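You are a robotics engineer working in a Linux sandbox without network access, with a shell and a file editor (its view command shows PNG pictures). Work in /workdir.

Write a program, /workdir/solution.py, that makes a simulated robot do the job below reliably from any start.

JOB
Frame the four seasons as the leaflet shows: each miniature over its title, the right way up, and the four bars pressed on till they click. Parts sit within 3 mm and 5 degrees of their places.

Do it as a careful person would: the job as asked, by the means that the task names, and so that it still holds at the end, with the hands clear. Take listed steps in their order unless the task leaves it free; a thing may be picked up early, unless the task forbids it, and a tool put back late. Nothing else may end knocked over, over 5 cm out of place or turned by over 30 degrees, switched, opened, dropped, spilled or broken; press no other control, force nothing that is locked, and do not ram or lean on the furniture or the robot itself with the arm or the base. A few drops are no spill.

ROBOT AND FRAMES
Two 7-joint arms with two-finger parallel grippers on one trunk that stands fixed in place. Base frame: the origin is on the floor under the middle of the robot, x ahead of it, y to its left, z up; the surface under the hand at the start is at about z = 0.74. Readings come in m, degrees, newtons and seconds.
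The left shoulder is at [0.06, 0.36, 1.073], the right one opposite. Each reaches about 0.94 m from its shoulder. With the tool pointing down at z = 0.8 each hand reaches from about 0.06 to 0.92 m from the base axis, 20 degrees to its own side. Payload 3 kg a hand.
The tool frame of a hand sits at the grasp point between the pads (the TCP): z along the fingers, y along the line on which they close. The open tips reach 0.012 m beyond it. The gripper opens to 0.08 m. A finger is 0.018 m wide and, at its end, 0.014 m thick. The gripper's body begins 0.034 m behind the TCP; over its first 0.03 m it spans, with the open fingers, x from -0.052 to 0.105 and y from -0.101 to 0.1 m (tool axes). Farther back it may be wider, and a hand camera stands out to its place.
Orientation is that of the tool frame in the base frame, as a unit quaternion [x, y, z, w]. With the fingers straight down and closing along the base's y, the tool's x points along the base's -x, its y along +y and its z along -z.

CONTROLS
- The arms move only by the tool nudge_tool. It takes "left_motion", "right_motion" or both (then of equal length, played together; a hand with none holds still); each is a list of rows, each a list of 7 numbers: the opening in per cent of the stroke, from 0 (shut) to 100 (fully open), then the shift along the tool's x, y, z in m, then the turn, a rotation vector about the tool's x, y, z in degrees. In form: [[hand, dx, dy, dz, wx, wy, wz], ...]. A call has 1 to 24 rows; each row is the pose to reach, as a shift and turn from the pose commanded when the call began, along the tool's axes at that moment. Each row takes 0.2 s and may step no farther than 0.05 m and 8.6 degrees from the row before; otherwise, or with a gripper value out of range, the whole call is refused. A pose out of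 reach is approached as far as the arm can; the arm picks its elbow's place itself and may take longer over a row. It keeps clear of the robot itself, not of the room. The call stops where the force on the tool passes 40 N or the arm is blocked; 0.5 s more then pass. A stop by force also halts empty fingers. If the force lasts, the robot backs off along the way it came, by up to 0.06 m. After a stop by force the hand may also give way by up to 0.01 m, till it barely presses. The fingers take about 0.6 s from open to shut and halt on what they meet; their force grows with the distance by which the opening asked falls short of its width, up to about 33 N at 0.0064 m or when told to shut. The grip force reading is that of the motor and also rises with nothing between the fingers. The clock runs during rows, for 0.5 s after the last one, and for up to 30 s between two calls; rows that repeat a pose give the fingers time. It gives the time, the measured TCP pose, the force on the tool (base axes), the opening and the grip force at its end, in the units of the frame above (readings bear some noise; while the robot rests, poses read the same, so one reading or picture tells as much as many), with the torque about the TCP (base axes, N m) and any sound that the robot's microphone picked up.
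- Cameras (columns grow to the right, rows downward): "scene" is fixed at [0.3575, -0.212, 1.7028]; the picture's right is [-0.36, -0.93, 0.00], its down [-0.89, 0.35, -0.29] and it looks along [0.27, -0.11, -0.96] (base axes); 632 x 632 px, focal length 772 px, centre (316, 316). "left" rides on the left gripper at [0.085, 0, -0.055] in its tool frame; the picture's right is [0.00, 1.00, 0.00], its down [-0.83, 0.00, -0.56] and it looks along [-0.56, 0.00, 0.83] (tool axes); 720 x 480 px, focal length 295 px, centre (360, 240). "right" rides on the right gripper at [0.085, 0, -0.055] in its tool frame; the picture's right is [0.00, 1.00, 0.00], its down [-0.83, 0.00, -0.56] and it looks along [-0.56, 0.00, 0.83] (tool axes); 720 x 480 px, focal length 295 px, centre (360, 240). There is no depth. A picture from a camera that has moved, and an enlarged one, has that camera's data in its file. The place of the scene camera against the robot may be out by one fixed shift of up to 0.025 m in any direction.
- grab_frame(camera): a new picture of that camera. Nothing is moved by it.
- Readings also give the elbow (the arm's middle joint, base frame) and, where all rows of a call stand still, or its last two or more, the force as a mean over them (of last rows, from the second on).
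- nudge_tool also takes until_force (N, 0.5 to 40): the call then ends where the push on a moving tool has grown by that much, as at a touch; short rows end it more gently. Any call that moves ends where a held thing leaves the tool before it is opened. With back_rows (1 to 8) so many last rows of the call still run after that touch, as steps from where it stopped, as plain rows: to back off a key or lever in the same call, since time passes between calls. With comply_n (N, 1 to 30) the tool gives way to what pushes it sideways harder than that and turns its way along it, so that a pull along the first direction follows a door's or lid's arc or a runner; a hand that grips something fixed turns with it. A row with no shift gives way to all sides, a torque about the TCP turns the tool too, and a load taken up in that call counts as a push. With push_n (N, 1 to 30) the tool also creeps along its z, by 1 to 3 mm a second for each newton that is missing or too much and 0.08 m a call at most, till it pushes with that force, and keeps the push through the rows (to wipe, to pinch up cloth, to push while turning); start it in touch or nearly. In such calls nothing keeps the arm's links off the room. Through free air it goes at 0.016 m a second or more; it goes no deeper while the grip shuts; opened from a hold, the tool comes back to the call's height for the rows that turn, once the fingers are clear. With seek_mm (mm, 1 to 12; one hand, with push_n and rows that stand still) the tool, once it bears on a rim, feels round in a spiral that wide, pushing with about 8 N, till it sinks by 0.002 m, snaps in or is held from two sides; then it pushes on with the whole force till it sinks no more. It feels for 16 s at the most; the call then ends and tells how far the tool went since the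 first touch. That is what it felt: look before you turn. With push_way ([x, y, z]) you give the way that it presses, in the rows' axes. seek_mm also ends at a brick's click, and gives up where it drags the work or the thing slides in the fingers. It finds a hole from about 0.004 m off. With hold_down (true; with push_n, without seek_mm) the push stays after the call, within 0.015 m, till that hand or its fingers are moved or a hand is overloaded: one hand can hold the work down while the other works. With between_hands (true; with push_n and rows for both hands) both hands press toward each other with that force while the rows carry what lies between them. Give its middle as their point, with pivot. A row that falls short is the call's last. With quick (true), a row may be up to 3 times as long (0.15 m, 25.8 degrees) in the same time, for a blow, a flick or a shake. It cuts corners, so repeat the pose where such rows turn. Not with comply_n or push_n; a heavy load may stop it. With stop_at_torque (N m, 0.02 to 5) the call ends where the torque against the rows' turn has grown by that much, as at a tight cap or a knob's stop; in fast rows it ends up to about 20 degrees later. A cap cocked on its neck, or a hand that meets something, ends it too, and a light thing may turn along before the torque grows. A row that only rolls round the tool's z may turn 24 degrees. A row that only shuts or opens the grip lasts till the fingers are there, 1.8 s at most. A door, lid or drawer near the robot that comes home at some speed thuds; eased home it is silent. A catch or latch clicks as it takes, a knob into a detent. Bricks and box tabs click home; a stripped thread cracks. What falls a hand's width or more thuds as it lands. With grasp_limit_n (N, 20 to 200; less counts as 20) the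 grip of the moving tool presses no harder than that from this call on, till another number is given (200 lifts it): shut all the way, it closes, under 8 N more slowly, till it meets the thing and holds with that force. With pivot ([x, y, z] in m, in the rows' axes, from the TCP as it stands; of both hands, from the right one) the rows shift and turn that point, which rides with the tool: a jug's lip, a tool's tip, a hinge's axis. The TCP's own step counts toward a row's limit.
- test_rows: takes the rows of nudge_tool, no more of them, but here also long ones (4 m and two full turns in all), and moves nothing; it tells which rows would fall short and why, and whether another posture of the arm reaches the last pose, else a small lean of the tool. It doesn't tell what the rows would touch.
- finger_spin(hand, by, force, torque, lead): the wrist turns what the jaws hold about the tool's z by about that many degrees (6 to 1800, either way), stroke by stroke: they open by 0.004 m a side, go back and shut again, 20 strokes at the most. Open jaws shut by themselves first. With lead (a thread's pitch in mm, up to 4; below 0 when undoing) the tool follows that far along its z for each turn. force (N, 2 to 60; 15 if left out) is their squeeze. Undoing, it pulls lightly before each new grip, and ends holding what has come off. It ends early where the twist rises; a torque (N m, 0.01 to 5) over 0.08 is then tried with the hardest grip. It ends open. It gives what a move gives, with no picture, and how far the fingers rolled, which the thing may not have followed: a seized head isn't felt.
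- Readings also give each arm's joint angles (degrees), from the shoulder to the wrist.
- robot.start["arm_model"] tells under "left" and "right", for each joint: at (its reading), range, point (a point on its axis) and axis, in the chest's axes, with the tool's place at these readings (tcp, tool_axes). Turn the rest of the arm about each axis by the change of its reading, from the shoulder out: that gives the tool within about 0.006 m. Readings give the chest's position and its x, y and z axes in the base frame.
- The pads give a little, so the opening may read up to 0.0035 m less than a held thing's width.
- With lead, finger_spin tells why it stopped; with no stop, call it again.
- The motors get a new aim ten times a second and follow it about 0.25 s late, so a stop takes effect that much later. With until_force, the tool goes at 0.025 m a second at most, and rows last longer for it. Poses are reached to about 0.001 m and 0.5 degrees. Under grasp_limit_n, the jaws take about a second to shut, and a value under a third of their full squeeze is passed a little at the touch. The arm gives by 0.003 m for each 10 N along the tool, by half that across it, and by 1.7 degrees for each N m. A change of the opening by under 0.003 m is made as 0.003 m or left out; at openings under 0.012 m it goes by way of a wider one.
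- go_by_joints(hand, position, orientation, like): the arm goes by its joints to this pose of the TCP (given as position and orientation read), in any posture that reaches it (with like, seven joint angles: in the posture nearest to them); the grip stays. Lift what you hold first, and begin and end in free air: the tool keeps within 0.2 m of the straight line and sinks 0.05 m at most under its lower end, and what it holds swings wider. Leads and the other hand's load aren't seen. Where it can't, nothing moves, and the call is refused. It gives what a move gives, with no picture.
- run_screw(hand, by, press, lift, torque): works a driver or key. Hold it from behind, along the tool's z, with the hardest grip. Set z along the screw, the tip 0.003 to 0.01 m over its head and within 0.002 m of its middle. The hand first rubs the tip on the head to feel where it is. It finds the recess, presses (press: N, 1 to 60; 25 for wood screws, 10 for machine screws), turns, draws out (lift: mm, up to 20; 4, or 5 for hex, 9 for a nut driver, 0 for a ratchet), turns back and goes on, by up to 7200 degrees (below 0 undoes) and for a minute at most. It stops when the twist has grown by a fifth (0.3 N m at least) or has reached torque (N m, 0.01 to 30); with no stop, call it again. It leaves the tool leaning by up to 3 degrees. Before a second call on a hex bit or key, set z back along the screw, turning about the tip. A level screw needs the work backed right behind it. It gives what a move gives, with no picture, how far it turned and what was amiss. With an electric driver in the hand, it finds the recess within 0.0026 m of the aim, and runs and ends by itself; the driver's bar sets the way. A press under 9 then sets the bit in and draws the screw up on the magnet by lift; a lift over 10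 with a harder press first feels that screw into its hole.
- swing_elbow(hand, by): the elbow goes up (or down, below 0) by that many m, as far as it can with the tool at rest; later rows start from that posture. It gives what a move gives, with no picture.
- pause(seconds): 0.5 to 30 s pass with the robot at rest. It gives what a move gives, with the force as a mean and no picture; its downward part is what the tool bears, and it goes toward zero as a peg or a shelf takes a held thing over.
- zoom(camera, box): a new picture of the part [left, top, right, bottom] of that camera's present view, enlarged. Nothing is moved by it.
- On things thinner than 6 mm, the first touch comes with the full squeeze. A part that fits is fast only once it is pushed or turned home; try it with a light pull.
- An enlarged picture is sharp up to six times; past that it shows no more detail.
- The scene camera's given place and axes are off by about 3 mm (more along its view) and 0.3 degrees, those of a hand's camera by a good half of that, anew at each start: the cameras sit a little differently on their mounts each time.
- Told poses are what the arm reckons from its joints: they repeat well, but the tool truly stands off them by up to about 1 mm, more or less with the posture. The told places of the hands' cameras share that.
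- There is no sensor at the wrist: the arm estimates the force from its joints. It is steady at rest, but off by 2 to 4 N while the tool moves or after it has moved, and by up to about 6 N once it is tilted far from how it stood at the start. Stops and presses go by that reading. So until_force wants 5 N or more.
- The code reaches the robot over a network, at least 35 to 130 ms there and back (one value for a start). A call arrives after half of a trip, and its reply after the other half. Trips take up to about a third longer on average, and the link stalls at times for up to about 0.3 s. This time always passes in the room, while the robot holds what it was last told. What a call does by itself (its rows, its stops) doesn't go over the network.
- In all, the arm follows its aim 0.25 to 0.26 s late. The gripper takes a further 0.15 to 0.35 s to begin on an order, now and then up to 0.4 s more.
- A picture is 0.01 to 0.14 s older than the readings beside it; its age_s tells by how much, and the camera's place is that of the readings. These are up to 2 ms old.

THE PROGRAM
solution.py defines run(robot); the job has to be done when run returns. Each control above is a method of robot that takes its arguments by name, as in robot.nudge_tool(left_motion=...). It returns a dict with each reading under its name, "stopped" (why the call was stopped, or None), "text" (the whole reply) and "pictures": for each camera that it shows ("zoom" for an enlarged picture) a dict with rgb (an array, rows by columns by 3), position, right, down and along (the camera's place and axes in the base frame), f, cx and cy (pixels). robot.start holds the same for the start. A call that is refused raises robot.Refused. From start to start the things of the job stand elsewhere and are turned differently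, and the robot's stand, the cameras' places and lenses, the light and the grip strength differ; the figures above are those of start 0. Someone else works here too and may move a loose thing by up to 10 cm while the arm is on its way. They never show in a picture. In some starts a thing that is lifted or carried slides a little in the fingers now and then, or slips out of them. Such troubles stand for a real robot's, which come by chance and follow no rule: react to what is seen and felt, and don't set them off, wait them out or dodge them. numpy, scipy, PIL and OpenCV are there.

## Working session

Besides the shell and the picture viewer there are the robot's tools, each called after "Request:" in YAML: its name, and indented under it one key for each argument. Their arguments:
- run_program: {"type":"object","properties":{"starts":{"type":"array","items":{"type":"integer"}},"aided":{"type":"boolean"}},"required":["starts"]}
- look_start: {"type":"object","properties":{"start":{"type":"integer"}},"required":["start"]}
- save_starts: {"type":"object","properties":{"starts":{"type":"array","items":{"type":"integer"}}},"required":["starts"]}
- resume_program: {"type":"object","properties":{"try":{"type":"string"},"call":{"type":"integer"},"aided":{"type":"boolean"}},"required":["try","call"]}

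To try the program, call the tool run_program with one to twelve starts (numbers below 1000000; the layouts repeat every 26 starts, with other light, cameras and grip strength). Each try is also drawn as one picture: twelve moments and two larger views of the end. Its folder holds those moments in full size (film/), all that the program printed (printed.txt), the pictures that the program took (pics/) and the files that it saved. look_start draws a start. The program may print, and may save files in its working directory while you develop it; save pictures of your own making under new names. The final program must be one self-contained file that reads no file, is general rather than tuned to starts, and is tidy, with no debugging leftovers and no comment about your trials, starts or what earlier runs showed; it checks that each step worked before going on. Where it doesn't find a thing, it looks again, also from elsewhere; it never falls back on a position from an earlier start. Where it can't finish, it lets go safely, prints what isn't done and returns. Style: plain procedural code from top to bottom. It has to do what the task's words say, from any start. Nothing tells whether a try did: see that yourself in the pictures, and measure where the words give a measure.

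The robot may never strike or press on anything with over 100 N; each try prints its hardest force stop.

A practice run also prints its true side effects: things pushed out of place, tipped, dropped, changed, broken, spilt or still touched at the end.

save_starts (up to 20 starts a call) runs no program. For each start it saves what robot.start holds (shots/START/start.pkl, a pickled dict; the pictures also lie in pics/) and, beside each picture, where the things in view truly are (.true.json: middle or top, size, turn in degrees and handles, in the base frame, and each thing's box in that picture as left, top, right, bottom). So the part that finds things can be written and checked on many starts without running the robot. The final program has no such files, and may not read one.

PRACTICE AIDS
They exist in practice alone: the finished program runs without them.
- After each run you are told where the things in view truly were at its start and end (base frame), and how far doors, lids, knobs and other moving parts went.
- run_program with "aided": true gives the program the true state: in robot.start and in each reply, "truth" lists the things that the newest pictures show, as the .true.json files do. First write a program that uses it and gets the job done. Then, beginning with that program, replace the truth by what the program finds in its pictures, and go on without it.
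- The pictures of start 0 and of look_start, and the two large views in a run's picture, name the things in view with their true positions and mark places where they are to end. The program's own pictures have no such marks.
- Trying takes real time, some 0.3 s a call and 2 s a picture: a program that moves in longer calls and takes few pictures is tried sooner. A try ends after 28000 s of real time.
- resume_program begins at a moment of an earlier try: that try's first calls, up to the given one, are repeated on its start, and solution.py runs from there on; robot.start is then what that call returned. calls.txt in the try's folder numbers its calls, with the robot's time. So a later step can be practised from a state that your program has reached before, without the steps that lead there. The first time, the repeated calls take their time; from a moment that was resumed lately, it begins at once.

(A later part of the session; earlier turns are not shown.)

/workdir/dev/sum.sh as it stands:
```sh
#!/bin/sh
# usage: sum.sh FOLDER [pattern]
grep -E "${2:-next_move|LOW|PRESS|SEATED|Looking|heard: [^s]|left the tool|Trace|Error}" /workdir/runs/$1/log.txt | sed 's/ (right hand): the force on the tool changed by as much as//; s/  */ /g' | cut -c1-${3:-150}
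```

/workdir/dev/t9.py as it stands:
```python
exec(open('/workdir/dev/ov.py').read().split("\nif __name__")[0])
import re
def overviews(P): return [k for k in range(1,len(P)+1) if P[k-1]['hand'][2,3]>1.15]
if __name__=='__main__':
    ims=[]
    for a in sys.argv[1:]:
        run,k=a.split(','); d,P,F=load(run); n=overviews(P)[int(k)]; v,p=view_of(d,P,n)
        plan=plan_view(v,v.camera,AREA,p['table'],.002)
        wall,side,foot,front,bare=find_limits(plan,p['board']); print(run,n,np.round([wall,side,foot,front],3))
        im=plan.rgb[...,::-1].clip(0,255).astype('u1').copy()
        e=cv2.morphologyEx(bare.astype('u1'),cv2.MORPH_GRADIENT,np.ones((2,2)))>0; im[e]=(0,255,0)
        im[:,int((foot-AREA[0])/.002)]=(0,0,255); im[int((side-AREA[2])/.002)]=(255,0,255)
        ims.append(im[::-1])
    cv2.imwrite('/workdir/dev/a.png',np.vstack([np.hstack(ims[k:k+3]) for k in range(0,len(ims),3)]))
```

Request:
run_program:
  starts: [76,77,78,79,80,81,82,83,84,85]

```text
start 76: the program ran to its end; ended at 709 s after 347 calls; force stops 0; side effects: none; picture: runs/048_start76/film.png
truly, at the start (base frame, m): frame backboard middle [0.657, -0.195, 0.752], turned -88.0 degrees; autumn miniature middle [0.461, -0.253, 0.748], turned -22.0 degrees; winter miniature middle [0.655, -0.39, 0.748], turned 131.0 degrees; spring miniature middle [0.753, -0.372, 0.748], turned -79.0 degrees; summer miniature middle [0.766, -0.472, 0.748], turned -66.0 degrees; long frame bar middle [0.806, -0.2, 0.752], turned -93.0 degrees; short frame bar middle [0.56, -0.039, 0.752], turned -100.0 degrees; long frame bar middle [0.852, -0.193, 0.752], turned -89.0 degrees; short frame bar middle [0.719, 0.028, 0.752], turned -94.0 degrees; rinsing grid middle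 [0.615, 0.112, 0.767], turned 90.0 degrees; yellow rinsing cup middle [0.615, 0.195, 0.762], turned 90.0 degrees; rinsing grid middle [0.703, 0.112, 0.767], turned 90.0 degrees; blue rinsing cup middle [0.703, 0.195, 0.762], turned 90.0 degrees; rinsing grid middle [0.791, 0.112, 0.767], turned 90.0 degrees; red rinsing cup middle [0.791, 0.195, 0.762], turned 90.0 degrees; brush washer base middle [0.675, 0.35, 0.758], turned -90.0 degrees
truly, at the end (base frame, m): frame backboard middle [0.657, -0.195, 0.752], turned -88.0 degrees; autumn miniature middle [0.623, -0.152, 0.762], turned -88.0 degrees; winter miniature middle [0.625, -0.239, 0.762], turned -89.0 degrees; spring miniature middle [0.695, -0.151, 0.762], turned -89.0 degrees; summer miniature middle [0.697, -0.237, 0.762], turned -88.0 degrees; long frame bar middle [0.569, -0.197, 0.766], turned -88.0 degrees; short frame bar middle [0.654, -0.092, 0.766], turned -88.0 degrees; long frame bar middle [0.745, -0.192, 0.766], turned 92.0 degrees; short frame bar middle [0.66, -0.298, 0.766], turned -88.0 degrees; yellow rinsing cup middle [0.615, 0.195, 0.762], turned 90.0 degrees; brush washer base middle [0.675, 0.35, 0.758], turned -90.0 degrees; red ringed brush middle [0.67, 0.483, 0.761], turned -90.0 degrees; yellow ringed brush middle [0.67, 0.514, 0.761], turned -90.0 degrees
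Looking again: dropped the winter.
Looking again: dropped the long bar.
Looking again: dropped the long bar.
The four seasons are framed.
END filled [0, 1, 2, 3, 5, 4, 6, 7] elbow [0.068, 59.7, 9.0] cpu 98

start 77: the program ran to its end; ended at 1097 s after 557 calls; force stops 0; side effects: none; picture: runs/048_start77/film.png
truly, at the start (base frame, m): frame backboard middle [0.617, -0.206, 0.752], turned -94.0 degrees; autumn miniature middle [0.38, -0.417, 0.748], turned 83.0 degrees; winter miniature middle [0.634, -0.389, 0.748], turned 77.0 degrees; spring miniature middle [0.626, -0.475, 0.748], turned 176.0 degrees; summer miniature middle [0.758, -0.381, 0.748], turned 104.0 degrees; long frame bar middle [0.753, -0.195, 0.752], turned -92.0 degrees; short frame bar middle [0.609, -0.029, 0.752], turned -91.0 degrees; long frame bar middle [0.803, -0.21, 0.752], turned -90.0 degrees; short frame bar middle [0.675, 0.012, 0.752], turned -94.0 degrees; rinsing grid middle [0.565, 0.112, 0.767], turned 90.0 degrees; yellow rinsing cup middle [0.565, 0.195, 0.762], turned 90.0 degrees; rinsing grid middle [0.653, 0.112, 0.767], turned 90.0 degrees; blue rinsing cup middle [0.653, 0.195, 0.762], turned 90.0 degrees; rinsing grid middle [0.741, 0.112, 0.767], turned 90.0 degrees; red rinsing cup middle [0.741, 0.195, 0.762], turned 90.0 degrees; brush washer base middle [0.625, 0.35, 0.758], turned -90.0 degrees
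truly, at the end (base frame, m): frame backboard middle [0.617, -0.205, 0.752], turned -94.0 degrees; autumn miniature middle [0.587, -0.16, 0.762], turned -94.0 degrees; winter miniature middle [0.581, -0.246, 0.762], turned -94.0 degrees; spring miniature middle [0.659, -0.165, 0.762], turned -93.0 degrees; summer miniature middle [0.654, -0.251, 0.762], turned -94.0 degrees; long frame bar middle [0.529, -0.2, 0.766], turned -94.0 degrees; short frame bar middle [0.61, -0.308, 0.766], turned -94.0 degrees; long frame bar middle [0.705, -0.211, 0.766], turned -94.0 degrees; short frame bar middle [0.624, -0.103, 0.766], turned -93.0 degrees; yellow rinsing cup middle [0.565, 0.195, 0.762], turned 90.0 degrees; brush washer base middle [0.625, 0.35, 0.758], turned -90.0 degrees; red ringed brush middle [0.62, 0.483, 0.761], turned -90.0 degrees; yellow ringed brush middle [0.62, 0.514, 0.761], turned -90.0 degrees; blue rinsing cup middle [0.653, 0.195, 0.762], turned 90.0 degrees; rinsing grid middle [0.565, 0.112, 0.767], turned 90.0 degrees
Looking again: a move was stopped: stopped in row 6 (right hand): the held thing left the tool; the commanded pose is now the measured one.
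Looking again: a move was stopped: stopped in row 12 (right hand): the held thing left the tool; the commanded pose is now the measured one.
Looking again: dropped the autumn.
Looking again: a move was stopped: stopped in row 7 (right hand): the held thing left the tool; the commanded pose is now the measured one.
Looking again: dropped the short bar.
Looking again: dropped the short bar.
Looking again: dropped the short bar.
The four seasons are framed.
END filled [0, 1, 2, 3, 5, 4, 7, 6] elbow [0.028, 51.4, 18.0] cpu 141

start 78: the program ran to its end; ended at 1275 s after 588 calls; force stops 0; side effects: none; picture: runs/048_start78/film.png
truly, at the start (base frame, m): frame backboard middle [0.601, -0.242, 0.752], turned -93.0 degrees; autumn miniature middle [0.44, -0.436, 0.748], turned 82.0 degrees; winter miniature middle [0.606, -0.428, 0.748], turned -68.0 degrees; spring miniature middle [0.698, -0.424, 0.748], turned -92.0 degrees; summer miniature middle [0.742, -0.514, 0.748], turned 24.0 degrees; long frame bar middle [0.761, -0.265, 0.752], turned -89.0 degrees; short frame bar middle [0.635, -0.08, 0.752], turned 95.0 degrees; long frame bar middle [0.8, -0.236, 0.752], turned -92.0 degrees; short frame bar middle [0.572, 0.001, 0.752], turned -99.0 degrees; rinsing grid middle [0.565, 0.062, 0.767], turned 90.0 degrees; yellow rinsing cup middle [0.565, 0.145, 0.762], turned 90.0 degrees; rinsing grid middle [0.653, 0.062, 0.767], turned 90.0 degrees; blue rinsing cup middle [0.653, 0.145, 0.762], turned 90.0 degrees; rinsing grid middle [0.741, 0.062, 0.767], turned 90.0 degrees; red rinsing cup middle [0.741, 0.145, 0.762], turned 90.0 degrees; brush washer base middle [0.625, 0.3, 0.758], turned -90.0 degrees
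truly, at the end (base frame, m): frame backboard middle [0.601, -0.242, 0.752], turned -93.0 degrees; autumn miniature middle [0.57, -0.197, 0.762], turned -92.0 degrees; winter miniature middle [0.566, -0.283, 0.762], turned -92.0 degrees; spring miniature middle [0.642, -0.201, 0.762], turned -93.0 degrees; summer miniature middle [0.638, -0.287, 0.762], turned -93.0 degrees; long frame bar middle [0.513, -0.238, 0.766], turned 87.0 degrees; short frame bar middle [0.596, -0.345, 0.766], turned 87.0 degrees; long frame bar middle [0.689, -0.246, 0.766], turned -93.0 degrees; short frame bar middle [0.606, -0.139, 0.766], turned -93.0 degrees; red ringed brush middle [0.62, 0.432, 0.761], turned -90.0 degrees; yellow ringed brush middle [0.62, 0.463, 0.761], turned -90.0 degrees; brush washer base middle [0.625, 0.3, 0.758], turned -90.0 degrees; yellow rinsing cup middle [0.565, 0.145, 0.762], turned 90.0 degrees; brush rest middle [0.62, 0.51, 0.751], turned -90.0 degrees
Looking again: a move was stopped: stopped in row 7 (right hand): the held thing left the tool; the commanded pose is now the measured one.
Looking again: dropped the winter.
Looking again: a move was stopped: stopped in row 4 (right hand): the held thing left the tool; the commanded pose is now the measured one.
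Looking again: dropped the long bar.
Looking again: dropped the long bar.
Looking again: dropped the long bar.
The four seasons are framed.
END filled [0, 1, 2, 3, 5, 4, 7, 6] elbow [0.094, 66.5, 17.0] cpu 159

start 79: the program ran to its end; ended at 1160 s after 552 calls; force stops 0; side effects: none; picture: runs/048_start79/film.png
truly, at the start (base frame, m): frame backboard middle [0.58, -0.24, 0.752], turned -96.0 degrees; autumn miniature middle [0.476, -0.516, 0.748], turned 118.0 degrees; winter miniature middle [0.615, -0.471, 0.748], turned -45.0 degrees; spring miniature middle [0.714, -0.449, 0.748], turned -85.0 degrees; summer miniature middle [0.767, -0.361, 0.748], turned 95.0 degrees; long frame bar middle [0.735, -0.176, 0.752], turned 94.0 degrees; short frame bar middle [0.579, -0.084, 0.752], turned -94.0 degrees; long frame bar middle [0.789, -0.16, 0.752], turned 97.0 degrees; short frame bar middle [0.611, -0.001, 0.752], turned -89.0 degrees; rinsing grid middle [0.653, 0.062, 0.767], turned 90.0 degrees; rinsing grid middle [0.741, 0.062, 0.767], turned 90.0 degrees; rinsing grid middle [0.565, 0.062, 0.767], turned 90.0 degrees; blue rinsing cup middle [0.653, 0.145, 0.762], turned 90.0 degrees; red rinsing cup middle [0.741, 0.145, 0.762], turned 90.0 degrees; yellow rinsing cup middle [0.565, 0.145, 0.762], turned 90.0 degrees; black thumb nut middle [0.77, 0.215, 0.748], turned 90.0 degrees
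truly, at the end (base frame, m): frame backboard middle [0.58, -0.24, 0.752], turned -96.0 degrees; autumn miniature middle [0.552, -0.194, 0.762], turned -95.0 degrees; winter miniature middle [0.544, -0.28, 0.762], turned -96.0 degrees; spring miniature middle [0.623, -0.202, 0.762], turned -96.0 degrees; summer miniature middle [0.615, -0.287, 0.762], turned -96.0 degrees; long frame bar middle [0.493, -0.231, 0.766], turned 84.0 degrees; short frame bar middle [0.57, -0.343, 0.766], turned -96.0 degrees; long frame bar middle [0.668, -0.249, 0.766], turned 84.0 degrees; short frame bar middle [0.591, -0.138, 0.766], turned -96.0 degrees; red ringed brush middle [0.62, 0.433, 0.761], turned -90.0 degrees; brush washer base middle [0.625, 0.3, 0.758], turned -90.0 degrees; yellow rinsing cup middle [0.565, 0.145, 0.762], turned 90.0 degrees; brush rest middle [0.62, 0.51, 0.751], turned -90.0 degrees
Looking again: a move was stopped: stopped in row 4 (right hand): the held thing left the tool; the commanded pose is now the measured one.
Looking again: dropped the upturned long bar.
Looking again: dropped the tumbled long bar.
Looking again: dropped the fallen long bar.
Looking again: a move was stopped: stopped in row 5 (right hand): the held thing left the tool; the commanded pose is now the measured one.
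Looking again: a long bar is not in sight.
Looking again: a long bar is not in sight.
The four seasons are framed.
END filled [0, 1, 2, 3, 5, 4, 7, 6] elbow [0.067, 66.5, 17.0] cpu 162

start 80: the program ran to its end; ended at 996 s after 477 calls; force stops 0; side effects: none; picture: runs/048_start80/film.png
truly, at the start (base frame, m): frame backboard middle [0.627, -0.247, 0.752], turned 1.0 degrees; autumn miniature middle [0.598, -0.441, 0.748], turned -113.0 degrees; winter miniature middle [0.708, -0.467, 0.748], turned 62.0 degrees; spring miniature middle [0.805, -0.427, 0.748], turned -92.0 degrees; summer miniature middle [0.817, -0.52, 0.748], turned 21.0 degrees; long frame bar middle [0.833, -0.26, 0.752], turned -98.0 degrees; short frame bar middle [0.698, -0.089, 0.752], turned -81.0 degrees; long frame bar middle [0.904, -0.242, 0.752], turned -91.0 degrees; short frame bar middle [0.73, -0.027, 0.752], turned 85.0 degrees; rinsing grid middle [0.665, 0.062, 0.767], turned 90.0 degrees; yellow rinsing cup middle [0.665, 0.145, 0.762], turned 90.0 degrees; rinsing grid middle [0.753, 0.062, 0.767], turned 90.0 degrees; blue rinsing cup middle [0.753, 0.145, 0.762], turned 90.0 degrees; brush washer base middle [0.725, 0.3, 0.758], turned -90.0 degrees; rinsing grid middle [0.841, 0.062, 0.767], turned 90.0 degrees; red rinsing cup middle [0.841, 0.145, 0.762], turned 90.0 degrees
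truly, at the end (base frame, m): frame backboard middle [0.627, -0.247, 0.752], turned 1.0 degrees; autumn miniature middle [0.585, -0.28, 0.762], turned 1.0 degrees; winter miniature middle [0.671, -0.279, 0.762], turned 1.0 degrees; spring miniature middle [0.584, -0.209, 0.762], turned 1.0 degrees; summer miniature middle [0.67, -0.207, 0.762], turned 1.0 degrees; long frame bar middle [0.626, -0.159, 0.766], turned -179.0 degrees; short frame bar middle [0.524, -0.249, 0.766], turned 1.0 degrees; long frame bar middle [0.629, -0.335, 0.766], turned -179.0 degrees; short frame bar middle [0.73, -0.245, 0.766], turned -179.0 degrees
Looking again: dropped the summer.
Looking again: dropped the autumn.
Looking again: dropped the long bar.
Looking again: dropped the long bar.
The four seasons are framed.
END filled [0, 1, 2, 3, 4, 5, 6, 7] elbow [0.087, 67.8, 11.0] cpu 128

start 81: the program ran to its end; ended at 608 s after 241 calls; force stops 0; side effects: none; picture: runs/048_start81/film.png
truly, at the start (base frame, m): frame backboard middle [0.601, -0.2, 0.752], turned 171.0 degrees; autumn miniature middle [0.624, -0.367, 0.748], turned -93.0 degrees; winter miniature middle [0.707, -0.474, 0.748], turned -39.0 degrees; spring miniature middle [0.762, -0.374, 0.748], turned 93.0 degrees; summer miniature middle [0.818, -0.468, 0.748], turned 86.0 degrees; long frame bar middle [0.8, -0.21, 0.752], turned -90.0 degrees; short frame bar middle [0.628, -0.029, 0.752], turned 90.0 degrees; long frame bar middle [0.838, -0.283, 0.752], turned -92.0 degrees; short frame bar middle [0.585, 0.031, 0.752], turned -83.0 degrees; rinsing grid middle [0.615, 0.112, 0.767], turned 90.0 degrees; yellow rinsing cup middle [0.615, 0.195, 0.762], turned 90.0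 degrees; rinsing grid middle [0.703, 0.112, 0.767], turned 90.0 degrees; blue rinsing cup middle [0.703, 0.195, 0.762], turned 90.0 degrees
truly, at the end (base frame, m): frame backboard middle [0.601, -0.2, 0.752], turned 171.0 degrees; autumn miniature middle [0.624, -0.367, 0.748], turned -93.0 degrees; winter miniature middle [0.526, -0.404, 0.748], turned -85.0 degrees; spring miniature middle [0.749, -0.374, 0.748], turned 138.0 degrees; summer miniature middle [0.844, -0.484, 0.748], turned 85.0 degrees; long frame bar middle [0.8, -0.21, 0.752], turned -90.0 degrees; short frame bar middle [0.628, -0.029, 0.752], turned 90.0 degrees; long frame bar middle [0.838, -0.283, 0.752], turned -92.0 degrees; short frame bar middle [0.585, 0.031, 0.752], turned -83.0 degrees; frame leaflet middle [0.98, -0.242, 0.873], turned -90.0 degrees; yellow rinsing cup middle [0.615, 0.195, 0.762], turned 90.0 degrees; brush washer base middle [0.675, 0.35, 0.758], turned -90.0 degrees; red ringed brush middle [0.67, 0.483, 0.761], turned -90.0 degrees; yellow ringed brush middle [0.67, 0.514, 0.761], turned -90.0 degrees
Looking again: there is no way to get at the summer.
Looking again: a summer is not in sight.
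Looking again: a summer is not in sight.
Looking again: there is no way to get at the summer.
Looking again: there is no way to get at the summer.
Looking again: there is no way to get at the summer.
Looking again: there is no way to get at the summer.
Not done: summer, spring, winter, autumn, long bar, long bar, short bar, short bar.
END filled [] elbow [0.065, 65.5, 8.0] cpu 203

start 82: the program ran to its end; ended at 1250 s after 578 calls; force stops 0; side effects: none; picture: runs/048_start82/film.png
truly, at the start (base frame, m): frame backboard middle [0.539, -0.22, 0.752], turned 30.0 degrees; autumn miniature middle [0.567, -0.431, 0.748], turned -172.0 degrees; winter miniature middle [0.662, -0.477, 0.748], turned 37.0 degrees; spring miniature middle [0.753, -0.401, 0.748], turned -98.0 degrees; summer miniature middle [0.837, -0.421, 0.748], turned 100.0 degrees; long frame bar middle [0.782, -0.207, 0.752], turned -79.0 degrees; short frame bar middle [0.713, -0.049, 0.752], turned -94.0 degrees; long frame bar middle [0.849, -0.214, 0.752], turned -90.0 degrees; short frame bar middle [0.739, 0.026, 0.752], turned -68.0 degrees; rinsing grid middle [0.615, 0.112, 0.767], turned 90.0 degrees; yellow rinsing cup middle [0.615, 0.195, 0.762], turned 90.0 degrees; rinsing grid middle [0.703, 0.112, 0.767], turned 90.0 degrees; blue rinsing cup middle [0.703, 0.195, 0.762], turned 90.0 degrees; rinsing grid middle [0.791, 0.112, 0.767], turned 90.0 degrees; red rinsing cup middle [0.791, 0.195, 0.762], turned 90.0 degrees; brush washer base middle [0.675, 0.35, 0.758], turned -90.0 degrees
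truly, at the end (base frame, m): frame backboard middle [0.54, -0.221, 0.752], turned 30.0 degrees; autumn miniature middle [0.519, -0.271, 0.762], turned 30.0 degrees; winter miniature middle [0.594, -0.228, 0.762], turned 29.0 degrees; spring miniature middle [0.483, -0.208, 0.762], turned 30.0 degrees; summer miniature middle [0.558, -0.166, 0.762], turned 30.0 degrees; long frame bar middle [0.496, -0.145, 0.766], turned 30.0 degrees; short frame bar middle [0.45, -0.272, 0.766], turned 30.0 degrees; long frame bar middle [0.584, -0.298, 0.766], turned -151.0 degrees; short frame bar middle [0.629, -0.17, 0.766], turned 30.0 degrees; yellow rinsing cup middle [0.615, 0.195, 0.762], turned 90.0 degrees; brush washer base middle [0.675, 0.35, 0.758], turned -90.0 degrees; red ringed brush middle [0.67, 0.483, 0.761], turned -90.0 degrees; yellow ringed brush middle [0.67, 0.514, 0.761], turned -90.0 degrees
Looking again: dropped the summer.
Looking again: dropped the long bar.
Looking again: dropped the long bar.
Looking again: dropped the fallen long bar.
The four seasons are framed.
END filled [0, 1, 2, 3, 4, 5, 6, 7] elbow [0.037, 59.2, 13.0] cpu 170

start 83: the program ran to its end; ended at 1303 s after 618 calls; force stops 0; side effects: none; picture: runs/048_start83/film.png
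truly, at the start (base frame, m): frame backboard middle [0.671, -0.227, 0.752], turned -90.0 degrees; autumn miniature middle [0.508, -0.226, 0.748], turned 113.0 degrees; winter miniature middle [0.503, -0.43, 0.748], turned -114.0 degrees; spring miniature middle [0.718, -0.435, 0.748], turned 5.0 degrees; summer miniature middle [0.812, -0.445, 0.748], turned 89.0 degrees; long frame bar middle [0.81, -0.21, 0.752], turned -93.0 degrees; short frame bar middle [0.681, -0.079, 0.752], turned -90.0 degrees; long frame bar middle [0.853, -0.21, 0.752], turned -90.0 degrees; short frame bar middle [0.711, -0.03, 0.752], turned -98.0 degrees; rinsing grid middle [0.615, 0.112, 0.767], turned 90.0 degrees; yellow rinsing cup middle [0.615, 0.195, 0.762], turned 90.0 degrees; rinsing grid middle [0.703, 0.112, 0.767], turned 90.0 degrees; blue rinsing cup middle [0.703, 0.195, 0.762], turned 90.0 degrees; rinsing grid middle [0.791, 0.112, 0.767], turned 90.0 degrees; red rinsing cup middle [0.791, 0.195, 0.762], turned 90.0 degrees; brush washer base middle [0.675, 0.35, 0.758], turned -90.0 degrees
truly, at the end (base frame, m): frame backboard middle [0.672, -0.228, 0.752], turned -90.0 degrees; autumn miniature middle [0.639, -0.185, 0.762], turned -90.0 degrees; winter miniature middle [0.639, -0.271, 0.762], turned -90.0 degrees; spring miniature middle [0.71, -0.185, 0.762], turned -90.0 degrees; summer miniature middle [0.711, -0.271, 0.762], turned -90.0 degrees; long frame bar middle [0.584, -0.228, 0.766], turned -90.0 degrees; short frame bar middle [0.671, -0.331, 0.766], turned -90.0 degrees; long frame bar middle [0.76, -0.228, 0.766], turned 90.0 degrees; short frame bar middle [0.672, -0.125, 0.766], turned -90.0 degrees; yellow rinsing cup middle [0.615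, 0.195, 0.762], turned 90.0 degrees; brush washer base middle [0.675, 0.35, 0.758], turned -90.0 degrees; red ringed brush middle [0.67, 0.482, 0.761], turned -90.0 degrees; yellow ringed brush middle [0.67, 0.513, 0.761], turned -90.0 degrees
Looking again: the summer is no longer where it was.
Looking again: dropped the long bar.
Looking again: dropped the fallen long bar.
Looking again: dropped the upturned long bar.
Looking again: dropped the upturned long bar.
The four seasons are framed.
END filled [0, 1, 2, 3, 5, 4, 7, 6] elbow [0.046, 62.0, 16.0] cpu 163

start 84: the program ran to its end; ended at 1757 s after 843 calls; force stops 0; side effects: none; picture: runs/048_start84/film.png
truly, at the start (base frame, m): frame backboard middle [0.663, -0.199, 0.752], turned -94.0 degrees; autumn miniature middle [0.547, -0.411, 0.748], turned -75.0 degrees; winter miniature middle [0.666, -0.391, 0.748], turned 38.0 degrees; spring miniature middle [0.773, -0.474, 0.748], turned 33.0 degrees; summer miniature middle [0.818, -0.383, 0.748], turned 88.0 degrees; long frame bar middle [0.81, -0.202, 0.752], turned -92.0 degrees; short frame bar middle [0.723, -0.021, 0.752], turned -80.0 degrees; long frame bar middle [0.853, -0.191, 0.752], turned -94.0 degrees; short frame bar middle [0.722, 0.037, 0.752], turned -87.0 degrees; yellow rinsing cup middle [0.615, 0.195, 0.762], turned 90.0 degrees; rinsing grid middle [0.615, 0.112, 0.767], turned 90.0 degrees; blue rinsing cup middle [0.703, 0.195, 0.762], turned 90.0 degrees; rinsing grid middle [0.703, 0.112, 0.767], turned 90.0 degrees; red rinsing cup middle [0.791, 0.195, 0.762], turned 90.0 degrees; rinsing grid middle [0.791, 0.112, 0.767], turned 90.0 degrees; brush washer base middle [0.675, 0.35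, 0.758], turned -90.0 degrees
truly, at the end (base frame, m): frame backboard middle [0.662, -0.199, 0.752], turned -94.0 degrees; autumn miniature middle [0.633, -0.154, 0.762], turned -94.0 degrees; winter miniature middle [0.627, -0.239, 0.762], turned -94.0 degrees; spring miniature middle [0.705, -0.159, 0.762], turned -94.0 degrees; summer miniature middle [0.699, -0.244, 0.762], turned -94.0 degrees; long frame bar middle [0.575, -0.193, 0.766], turned -94.0 degrees; short frame bar middle [0.67, -0.096, 0.766], turned 86.0 degrees; long frame bar middle [0.75, -0.205, 0.766], turned -94.0 degrees; short frame bar middle [0.655, -0.302, 0.766], turned -94.0 degrees; yellow rinsing cup middle [0.615, 0.195, 0.762], turned 90.0 degrees; brush washer base middle [0.675, 0.35, 0.758], turned -90.0 degrees; red ringed brush middle [0.67, 0.482, 0.761], turned -90.0 degrees
Looking again: dropped the short bar.
Looking again: dropped the short bar.
Looking again: a move was stopped: stopped in row 24 (right hand): the held thing left the tool; the commanded pose is now the measured one.
Looking again: a move was stopped: stopped in row 4 (right hand): the held thing left the tool; the commanded pose is now the measured one.
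! t 1341.6 follow follow stopped in row 9 (right hand): the held thing left the tool; the comma ['heard: thud']
Looking again: a move was stopped: stopped in row 9 (right hand): the held thing left the tool; the commanded pose is now the measured one.
Looking again: a move was stopped: stopped in row 4 (right hand): the held thing left the tool; the commanded pose is now the measured one.
The four seasons are framed.
END filled [0, 1, 2, 3, 5, 4, 7, 6] elbow [0.048, 67.5, 25.0] cpu 199

start 85: the program ran to its end; ended at 1044 s after 527 calls; force stops 0; side effects: none; picture: runs/048_start85/film.png
truly, at the start (base frame, m): frame backboard middle [0.592, -0.261, 0.752], turned 157.0 degrees; autumn miniature middle [0.575, -0.459, 0.748], turned 91.0 degrees; winter miniature middle [0.724, -0.495, 0.748], turned 145.0 degrees; spring miniature middle [0.86, -0.415, 0.748], turned -153.0 degrees; summer miniature middle [0.829, -0.508, 0.748], turned -166.0 degrees; long frame bar middle [0.768, -0.229, 0.752], turned -94.0 degrees; short frame bar middle [0.78, -0.082, 0.752], turned 83.0 degrees; long frame bar middle [0.848, -0.248, 0.752], turned -101.0 degrees; short frame bar middle [0.754, -0.005, 0.752], turned -101.0 degrees; rinsing grid middle [0.665, 0.062, 0.767], turned 90.0 degrees; yellow rinsing cup middle [0.665, 0.145, 0.762], turned 90.0 degrees; rinsing grid middle [0.753, 0.062, 0.767], turned 90.0 degrees; blue rinsing cup middle [0.753, 0.145, 0.762], turned 90.0 degrees
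truly, at the end (base frame, m): frame backboard middle [0.592, -0.262, 0.752], turned 157.0 degrees; autumn miniature middle [0.645, -0.248, 0.762], turned 157.0 degrees; winter miniature middle [0.566, -0.215, 0.762], turned 157.0 degrees; spring miniature middle [0.617, -0.315, 0.762], turned 157.0 degrees; summer miniature middle [0.538, -0.281, 0.762], turned 157.0 degrees; long frame bar middle [0.558, -0.343, 0.766], turned 157.0 degrees; short frame bar middle [0.497, -0.222, 0.766], turned -23.0 degrees; long frame bar middle [0.626, -0.181, 0.766], turned -23.0 degrees; short frame bar middle [0.687, -0.302, 0.766], turned 157.0 degrees
Looking again: dropped the long bar.
Looking again: dropped the tumbled long bar.
Looking again: dropped the long bar.
Looking again: a long bar is not in sight.
Looking again: dropped the tumbled long bar.
The four seasons are framed.
END filled [0, 1, 2, 3, 4, 5, 7, 6] elbow [0.08, 68.7, 18.0] cpu 129
```

```bash
cd /workdir; dev/sum.sh 048_start81 "inspect|next_move|Looking|^pick|^!|DROP|^survey|^@|drag" 210 | head -32; python dev/t9.py 048_start81,1 048_start81,4 048_start81,5
```

```text
@1 survey
survey [7.8s] board (0.603,-0.202,0.7400,171) wall -0.534 side -0.462 foot 0.881 front 0.348 clutter 1882 lon(0.801,-0.213,0.7400,-90) lon(0.838,-0.285,0.7400,-92) sho(0.587,0.027,0.7400,7) sho(0.630,-0.032,0.7
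@24 survey
survey [7.7s] board (0.602,-0.201,0.7400,171) wall -0.534 side -0.464 foot 0.881 front 0.342 clutter 1735 lon(0.838,-0.284,0.7400,-92) lon(0.801,-0.212,0.7400,90) sho(0.629,-0.030,0.7400,0) sho(0.586,0.029,0.74
next_move [3.7s] seat 0 summer [24. 32. -0.] place (0.547,-0.374,0.7400,86)
pick TROUBLE the summer is no longer where it was
Looking again: the summer is no longer where it was.
@35 survey
inspect [0.0s] summer found True sure True propped False (0.845,-0.485,0.7400,85) tilt 0.0 pic10
survey [7.2s] board (0.602,-0.201,0.7400,170) wall -0.534 side -0.464 foot 0.881 front 0.342 clutter 1762 lon(0.838,-0.284,0.7400,-92) lon(0.801,-0.212,0.7400,-90) sho(0.629,-0.030,0.7400,0) sho(0.586,0.029,0.7
next_move [6.5s] seat 0 winter [-24. -16. 0.] place (0.522,-0.404,0.7400,-85)
pick [0.7s] winter w=0.0471 stance [ 0.7 -0.46 0.77 -63.2 -16.26 0.39] grip [-2.55 -0.07 0.57 -0.29 0.4 1.25]
@53 survey
survey [7.9s] board (0.602,-0.201,0.7400,170) wall -0.534 side -0.464 foot 0.881 front 0.344 clutter 1777 lon(0.838,-0.285,0.7400,88) lon(0.801,-0.212,0.7400,90) sho(0.587,0.029,0.7400,7) sho(0.629,-0.030,0.740
next_move [3.4s] seat 0 spring [0. 0. 0.] place (0.749,-0.374,0.7400,138)
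pick [0.7s] spring w=0.0471 stance [ 0.76 -0.37 0.77 93.17 -0.13 0.28] grip [-0.23 0.06 0.24 0.19 0.13 0.04]
@91 survey
survey [7.9s] board (0.602,-0.201,0.7400,170) wall -0.534 side -0.464 foot 0.881 front 0.342 clutter 1759 lon(0.801,-0.212,0.7400,-90) lon(0.839,-0.285,0.7400,-92) sho(0.587,0.029,0.7400,7) sho(0.629,-0.030,0.7
next_move [3.7s] seat 0 summer None place None
dragging_hand TROUBLE there is no way to get at the summer
Looking again: there is no way to get at the summer.
@99 survey
 face inspect pic20 q=0.97 d=[ 1.55 -0.31 -0.21 0.25 -0.16 -0.04]
inspect [0.2s] spring found True sure True propped False (0.750,-0.375,0.7400,139) tilt 0.0 pic20
survey [7.9s] board (0.602,-0.201,0.7400,170) wall -0.534 side -0.464 foot 0.881 front 0.344 clutter 1750 lon(0.801,-0.212,0.7400,-90) lon(0.839,-0.284,0.7400,88) sho(0.586,0.030,0.7400,7) sho(0.629,-0.030,0.74
next_move [4.4s] seat 0 summer None place None
dragging_hand TROUBLE there is no way to get at the summer
Looking again: there is no way to get at the summer.
@109 survey
 face inspect pic22 q=0.96 d=[ 0.84 0.02 0.14 0.14 0.36 -0.02]
inspect [0.3s] spring found True sure True propped False (0.750,-0.375,0.7400,138) tilt 0.0 pic22
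survey [6.6s] board (0.602,-0.201,0.7400,170) wall -0.534 side -0.462 foot 0.881 front 0.462 clutter 1311 lon(0.801,-0.212,0.7400,-90) lon(0.839,-0.285,0.7400,88) sho(0.587,0.030,0.7400,7) sho(0.629,-0.029,0.74
048_start81 8 [-0.53 -0.46  0.88  0.34]
048_start81 18 [-0.53 -0.46  0.88  0.34]
048_start81 19 [-0.53 -0.46  0.88  0.34]
```

View /workdir/dev/a.png

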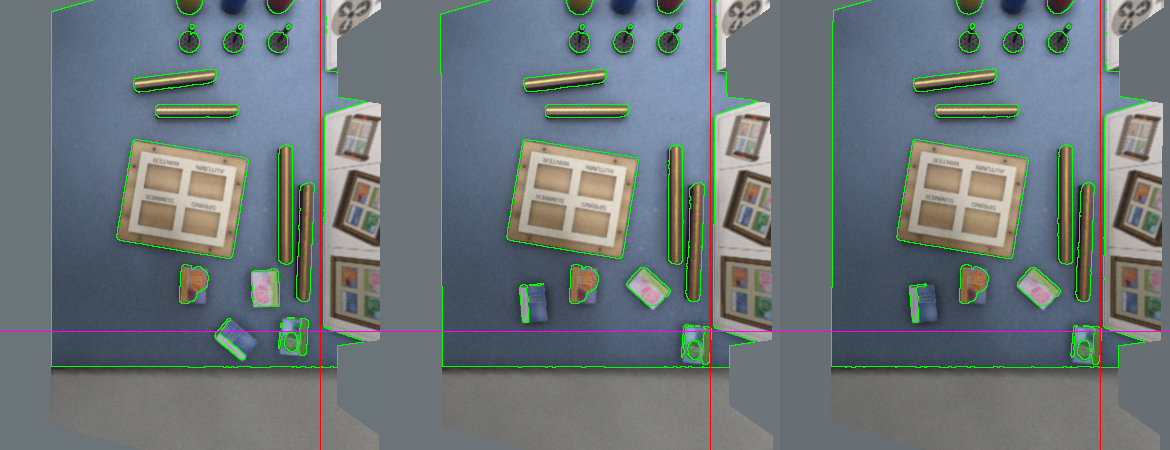

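```bash
cd /workdir; ls dev dev/src; wc -l dev/src/*.py; cat dev/build.sh; cat dev/resume.sh; cat dev/src/p1.py
```

```text
dev:
a.png
b.png
base.py
bt.py
build.sh
col.pkl
crop.py
ed.py
geo.pkl
geo.py
hand.py
kin.py
last_debug.py
lay.py
m0.png
m1.png
m2.png
mc.py
mont.py
o2.py
ortho.py
ov.py
resume.sh
show.py
sil.pkl
sil.py
sil0.pkl
sim.py
slips.py
src
src_v020
src_v021
src_v026
src_v031
src_v037
src_v040
src_v041
src_v043
src_v047
stress.py
sum.sh
t1.py
t10.py
t11.py
t12.py
t13.py
t14.py
t15.py
t16.py
t17.py
t18.py
t19.py
t2.py
t20.py
t21.py
t22.py
t23.py
t24.py
t25.py
t26.py
t27.py
t28.py
t29.py
t3.py
t30.py
t4.py
t5.py
t6.py
t7.py
t8.py
t9.py
tex.py
x1.py
x2.py

dev/src:
dbg.py
p1.py
p2.py
p3.py
p4.py
  159 dev/src/dbg.py
  189 dev/src/p1.py
  511 dev/src/p2.py
  616 dev/src/p3.py
  495 dev/src/p4.py
 1970 total
#!/bin/sh
cd /workdir/dev/src
if [ "$1" = final ]; then cat p1.py p2.py p3.py p4.py > ../../solution.py; else cat p1.py p2.py p3.py p4.py dbg.py > ../../solution.py; fi
python -m py_compile ../../solution.py && wc -l ../../solution.py
#!/bin/sh
# usage: resume.sh FOLDER CALL [extra-file]
cd /workdir; dev/build.sh >/dev/null
if [ -n "$3" ]; then cat $3 >> solution.py; echo "_RESUME = ('$1', $2, _extra)" >> solution.py; else echo "_RESUME = ('$1', $2, None)" >> solution.py; fi
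"""Frames the four seasons with the right hand and its camera.

The parts are found in an overview picture and measured close up by fitting their edges.
A part that the upright hand cannot take is first moved to a free spot with a leaning grip.
A bar that has fallen onto its side or its top is rolled upright with the help of the left hand.
Poses are 4 x 4 matrices; a part's origin is the middle of its underside. Units: m, degrees, N.
"""
import contextlib
import functools
import itertools
from types import SimpleNamespace as Record

import cv2
import numpy as np
from scipy.spatial import cKDTree
from scipy.spatial.transform import Rotation

# ---------------------------------------------------------------- the kit

SEASONS = ("summer", "spring", "winter", "autumn")
BARS = ("long bar", "short bar")
SIZE = {season: np.array([0.068, 0.048, 0.016]) for season in SEASONS}
SIZE["long bar"] = np.array([0.224, 0.018, 0.024])
SIZE["short bar"] = np.array([0.157, 0.018, 0.024])
BOARD = np.array([0.224, 0.194, 0.014])
MAT = np.array([0.1868, 0.1568, 0.019])
WINDOW = np.array([0.0693, 0.0493])
PEGS = [(i * x, j * y) for x, y in ((0.070, 0.088), (0.103, 0.048)) for i in (-1, 1) for j in (-1, 1)]
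PEG_TOP = 0.024
CHAMFER, BEVEL = 0.002, 0.0003
STRIPE_WIDTH, STRIPE_INSET = 0.004, 0.001
LEAFLET_LEAN, LEAFLET_LIP = 30.0, 0.005

# A bar that is not upright counts as a kind of its own: on its side, on its top, or lying anyhow. Width and height.
BAR_STATES = {"fallen": (0.024, 0.018), "upturned": (0.018, 0.024), "tumbled": (0.021, 0.024)}
UPRIGHT = {f"{state} {bar}": bar for state in BAR_STATES for bar in BARS}
SIZE.update({f"{state} {bar}": np.r_[SIZE[bar][0], BAR_STATES[state]] for state in BAR_STATES for bar in BARS})

# Kind and place on the board (x, y, turn), in the order of the leaflet's steps.
SEATS = (("summer", 0.043, 0.039, 0), ("spring", -0.043, 0.039, 0),
         ("winter", 0.043, -0.033, 0), ("autumn", -0.043, -0.033, 0),
         ("long bar", 0, 0.088, 0), ("long bar", 0, -0.088, 0),
         ("short bar", -0.103, 0, 90), ("short bar", 0.103, 0, 90))

# A short bar has little play between the long ones: one end dips in first and is slid up to its
# neighbour, then the other follows. Steps of height, slide toward that end, and dip.
END_FIRST = ((0.030, -0.0015, 3), (0.024, -0.0015, 3), (0.024, 0.0014, 3), (0.020, 0.0008, 0))

# Colours of sky, ground, crown and bush; then those of the other surfaces.
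PAINT = {"spring": ((132, 125, 132), (103, 120, 63), (145, 100, 110), (125, 94, 103)),
         "summer": ((100, 130, 142), (62, 90, 33), (64, 100, 55), (45, 76, 62)),
         "autumn": ((92, 95, 120), (131, 96, 43), (140, 84, 38), (85, 42, 54)),
         "winter": ((74, 92, 122), (150, 150, 150), (72, 89, 118), (70, 86, 114))}
TRUNK_RGB, TABLE_RGB, WOOD_RGB = (160, 155, 140), (58, 68, 78), (125, 98, 62)
MAT_RGB, TITLE_RGB = (155, 148, 130), (110, 105, 92)

# ---------------------------------------------------------------- the robot

SHOULDER = np.array([0.06, -0.36, 1.073])
UPPER_ARM, FOREARM, FOREARM_KINK = 0.3266, 0.3928, 12.1
REACH = (0.27, 0.708)
LEAST_BEND, EASY_BEND = -15, 10
ELBOW_SIZE = (0.111, 0.055)
YAW_RANGE = (-95, 195)
LENS = np.array([[0, -0.82679, -0.56251, 0.085], [1, 0, 0, 0], [0, -0.56251, 0.82679, -0.055], [0, 0, 0, 1]])
CLEAR_SIGHT = np.array([-0.375, 0, 0.927])
STROKE = 0.08
TIP = 0.012
APPROACH = 0.04
DOWN = np.diag([-1.0, 1.0, -1.0, 1.0])
HAND_BOXES = (((-0.022, -0.102, -0.110), (0.022, 0.102, -0.040)),   # body
              ((-0.022, -0.096, -0.040), (0.022, 0.096, -0.034)),   # its rounded front
              ((-0.055, -0.020, -0.085), (0.030, 0.020, -0.043)),   # box at its back
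              ((0.078, -0.016, -0.084), (0.112, 0.016, -0.048)),    # camera
              ((-0.048, -0.048, -0.290), (0.048, 0.048, -0.110)))   # wrist

# ---------------------------------------------------------------- the work place

TABLE_HEIGHT = 0.74
AREA = (0.24, 1.02, -0.70, 0.20)
CLUTTER_HEIGHT = 0.056
LEFT_REST = (0.40, 0.35, 1.08, 0, 0, 0)
HANDOVER = (0.48, -0.18, 0.91, 90)
OVERVIEWS = ((0.62, -0.24, 1.24, 0, 15, 0), (0.66, -0.30, 1.20, 0, 8, 0),
             (0.62, -0.12, 1.22, 20, 12, 0), (0.52, -0.20, 1.24, 0, 15, 0))
OVERVIEW_BOX = (105, 0, 615, 340)
TURNING_SPOTS = ((0.54, -0.22), (0.64, -0.26))
CALIBRATION_VIEWS = ((-75, 15), (0, 15), (0, -15), (80, 20), (100, -10), (175, 20))


class Trouble(Exception):
    """A step did not go as planned; the table has to be looked at anew."""


# ---------------------------------------------------------------- poses and boxes

def shift(x=0.0, y=0.0, z=0.0):
    pose = np.eye(4)
    pose[:3, 3] = x, y, z
    return pose


def twist(vector):
    """The pose with the given shift (first three) and rotation vector in degrees (last three)."""
    pose = shift(*vector[:3])
    pose[:3, :3] = Rotation.from_rotvec(vector[3:], degrees=True).as_matrix()
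    return pose


def untwist(pose):
    return np.r_[pose[:3, 3], Rotation.from_matrix(pose[:3, :3]).as_rotvec(degrees=True)]


def turn(x=0.0, y=0.0, z=0.0):
    return twist([0, 0, 0, x, y, z])


def lying(x, y, z, yaw):
    return twist([x, y, z, 0, 0, yaw])


def between(first, second):
    """The second pose as seen from the first."""
    return np.linalg.inv(first) @ second


def placed(pose, points):
    return np.asarray(points) @ pose[:3, :3].T + pose[:3, 3]


def local(pose, points):
    return (np.asarray(points) - pose[:3, 3]) @ pose[:3, :3]


def yaw_of(pose):
    return np.degrees(np.arctan2(pose[1, 0], pose[0, 0]))


def unit(vector):
    return vector / np.linalg.norm(vector, axis=-1, keepdims=True)


def angle_between(first, second):
    return np.degrees(np.arccos(np.clip(unit(first) @ unit(second), -1, 1)))


def wrapped(angle, low=-180.0):
    return (angle - low) % 360 + low


def block(pose, size):
    """The box (pose, low corner, high corner) of a thing that stands on its origin."""
    return pose, np.array(size) * (-0.5, -0.5, 0), np.array(size) * (0.5, 0.5, 1)


def corners(box):
    return placed(box[0], list(itertools.product(*zip(box[1], box[2]))))


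def hand_boxes(pose, opening):
    """Pads, fingers and the rest of the hand as boxes."""
    boxes = []
    for side in (-1, 1):
        for half, near, far, back, front in ((0.009, 0, 0.014, -0.005, TIP),
                                             (0.011, 0.006, 0.021, -0.015, -0.005),
                                             (0.012, 0.010, 0.027, -0.034, -0.015)):
            low, high = sorted(side * (opening / 2 + np.array([near, far])))
            boxes.append(((-half, low, back), (half, high, front)))
    return [(pose, np.array(low), np.array(high)) for low, high in boxes + list(HAND_BOXES)]


def hidden(eye, points, boxes, margin=0.0):
    """Tells for each point whether one of the boxes lies between it and the eye."""
    blocked = np.zeros(len(points), bool)
    for pose, low, high in boxes:
        start = local(pose, eye)
        ray = local(pose, points) - start + 1e-9
        one, other = (low - margin - start) / ray, (high + margin - start) / ray
        enter, leave = np.minimum(one, other).max(1), np.maximum(one, other).min(1)
        blocked |= (enter < leave) & (enter > 0) & (enter < 1)
    return blocked


def gap_to(box, points):
    """How far the points lie outside the box (below 0: inside)."""
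    inside = local(box[0], points)
    return np.maximum(box[1] - inside, inside - box[2]).max(-1)
```

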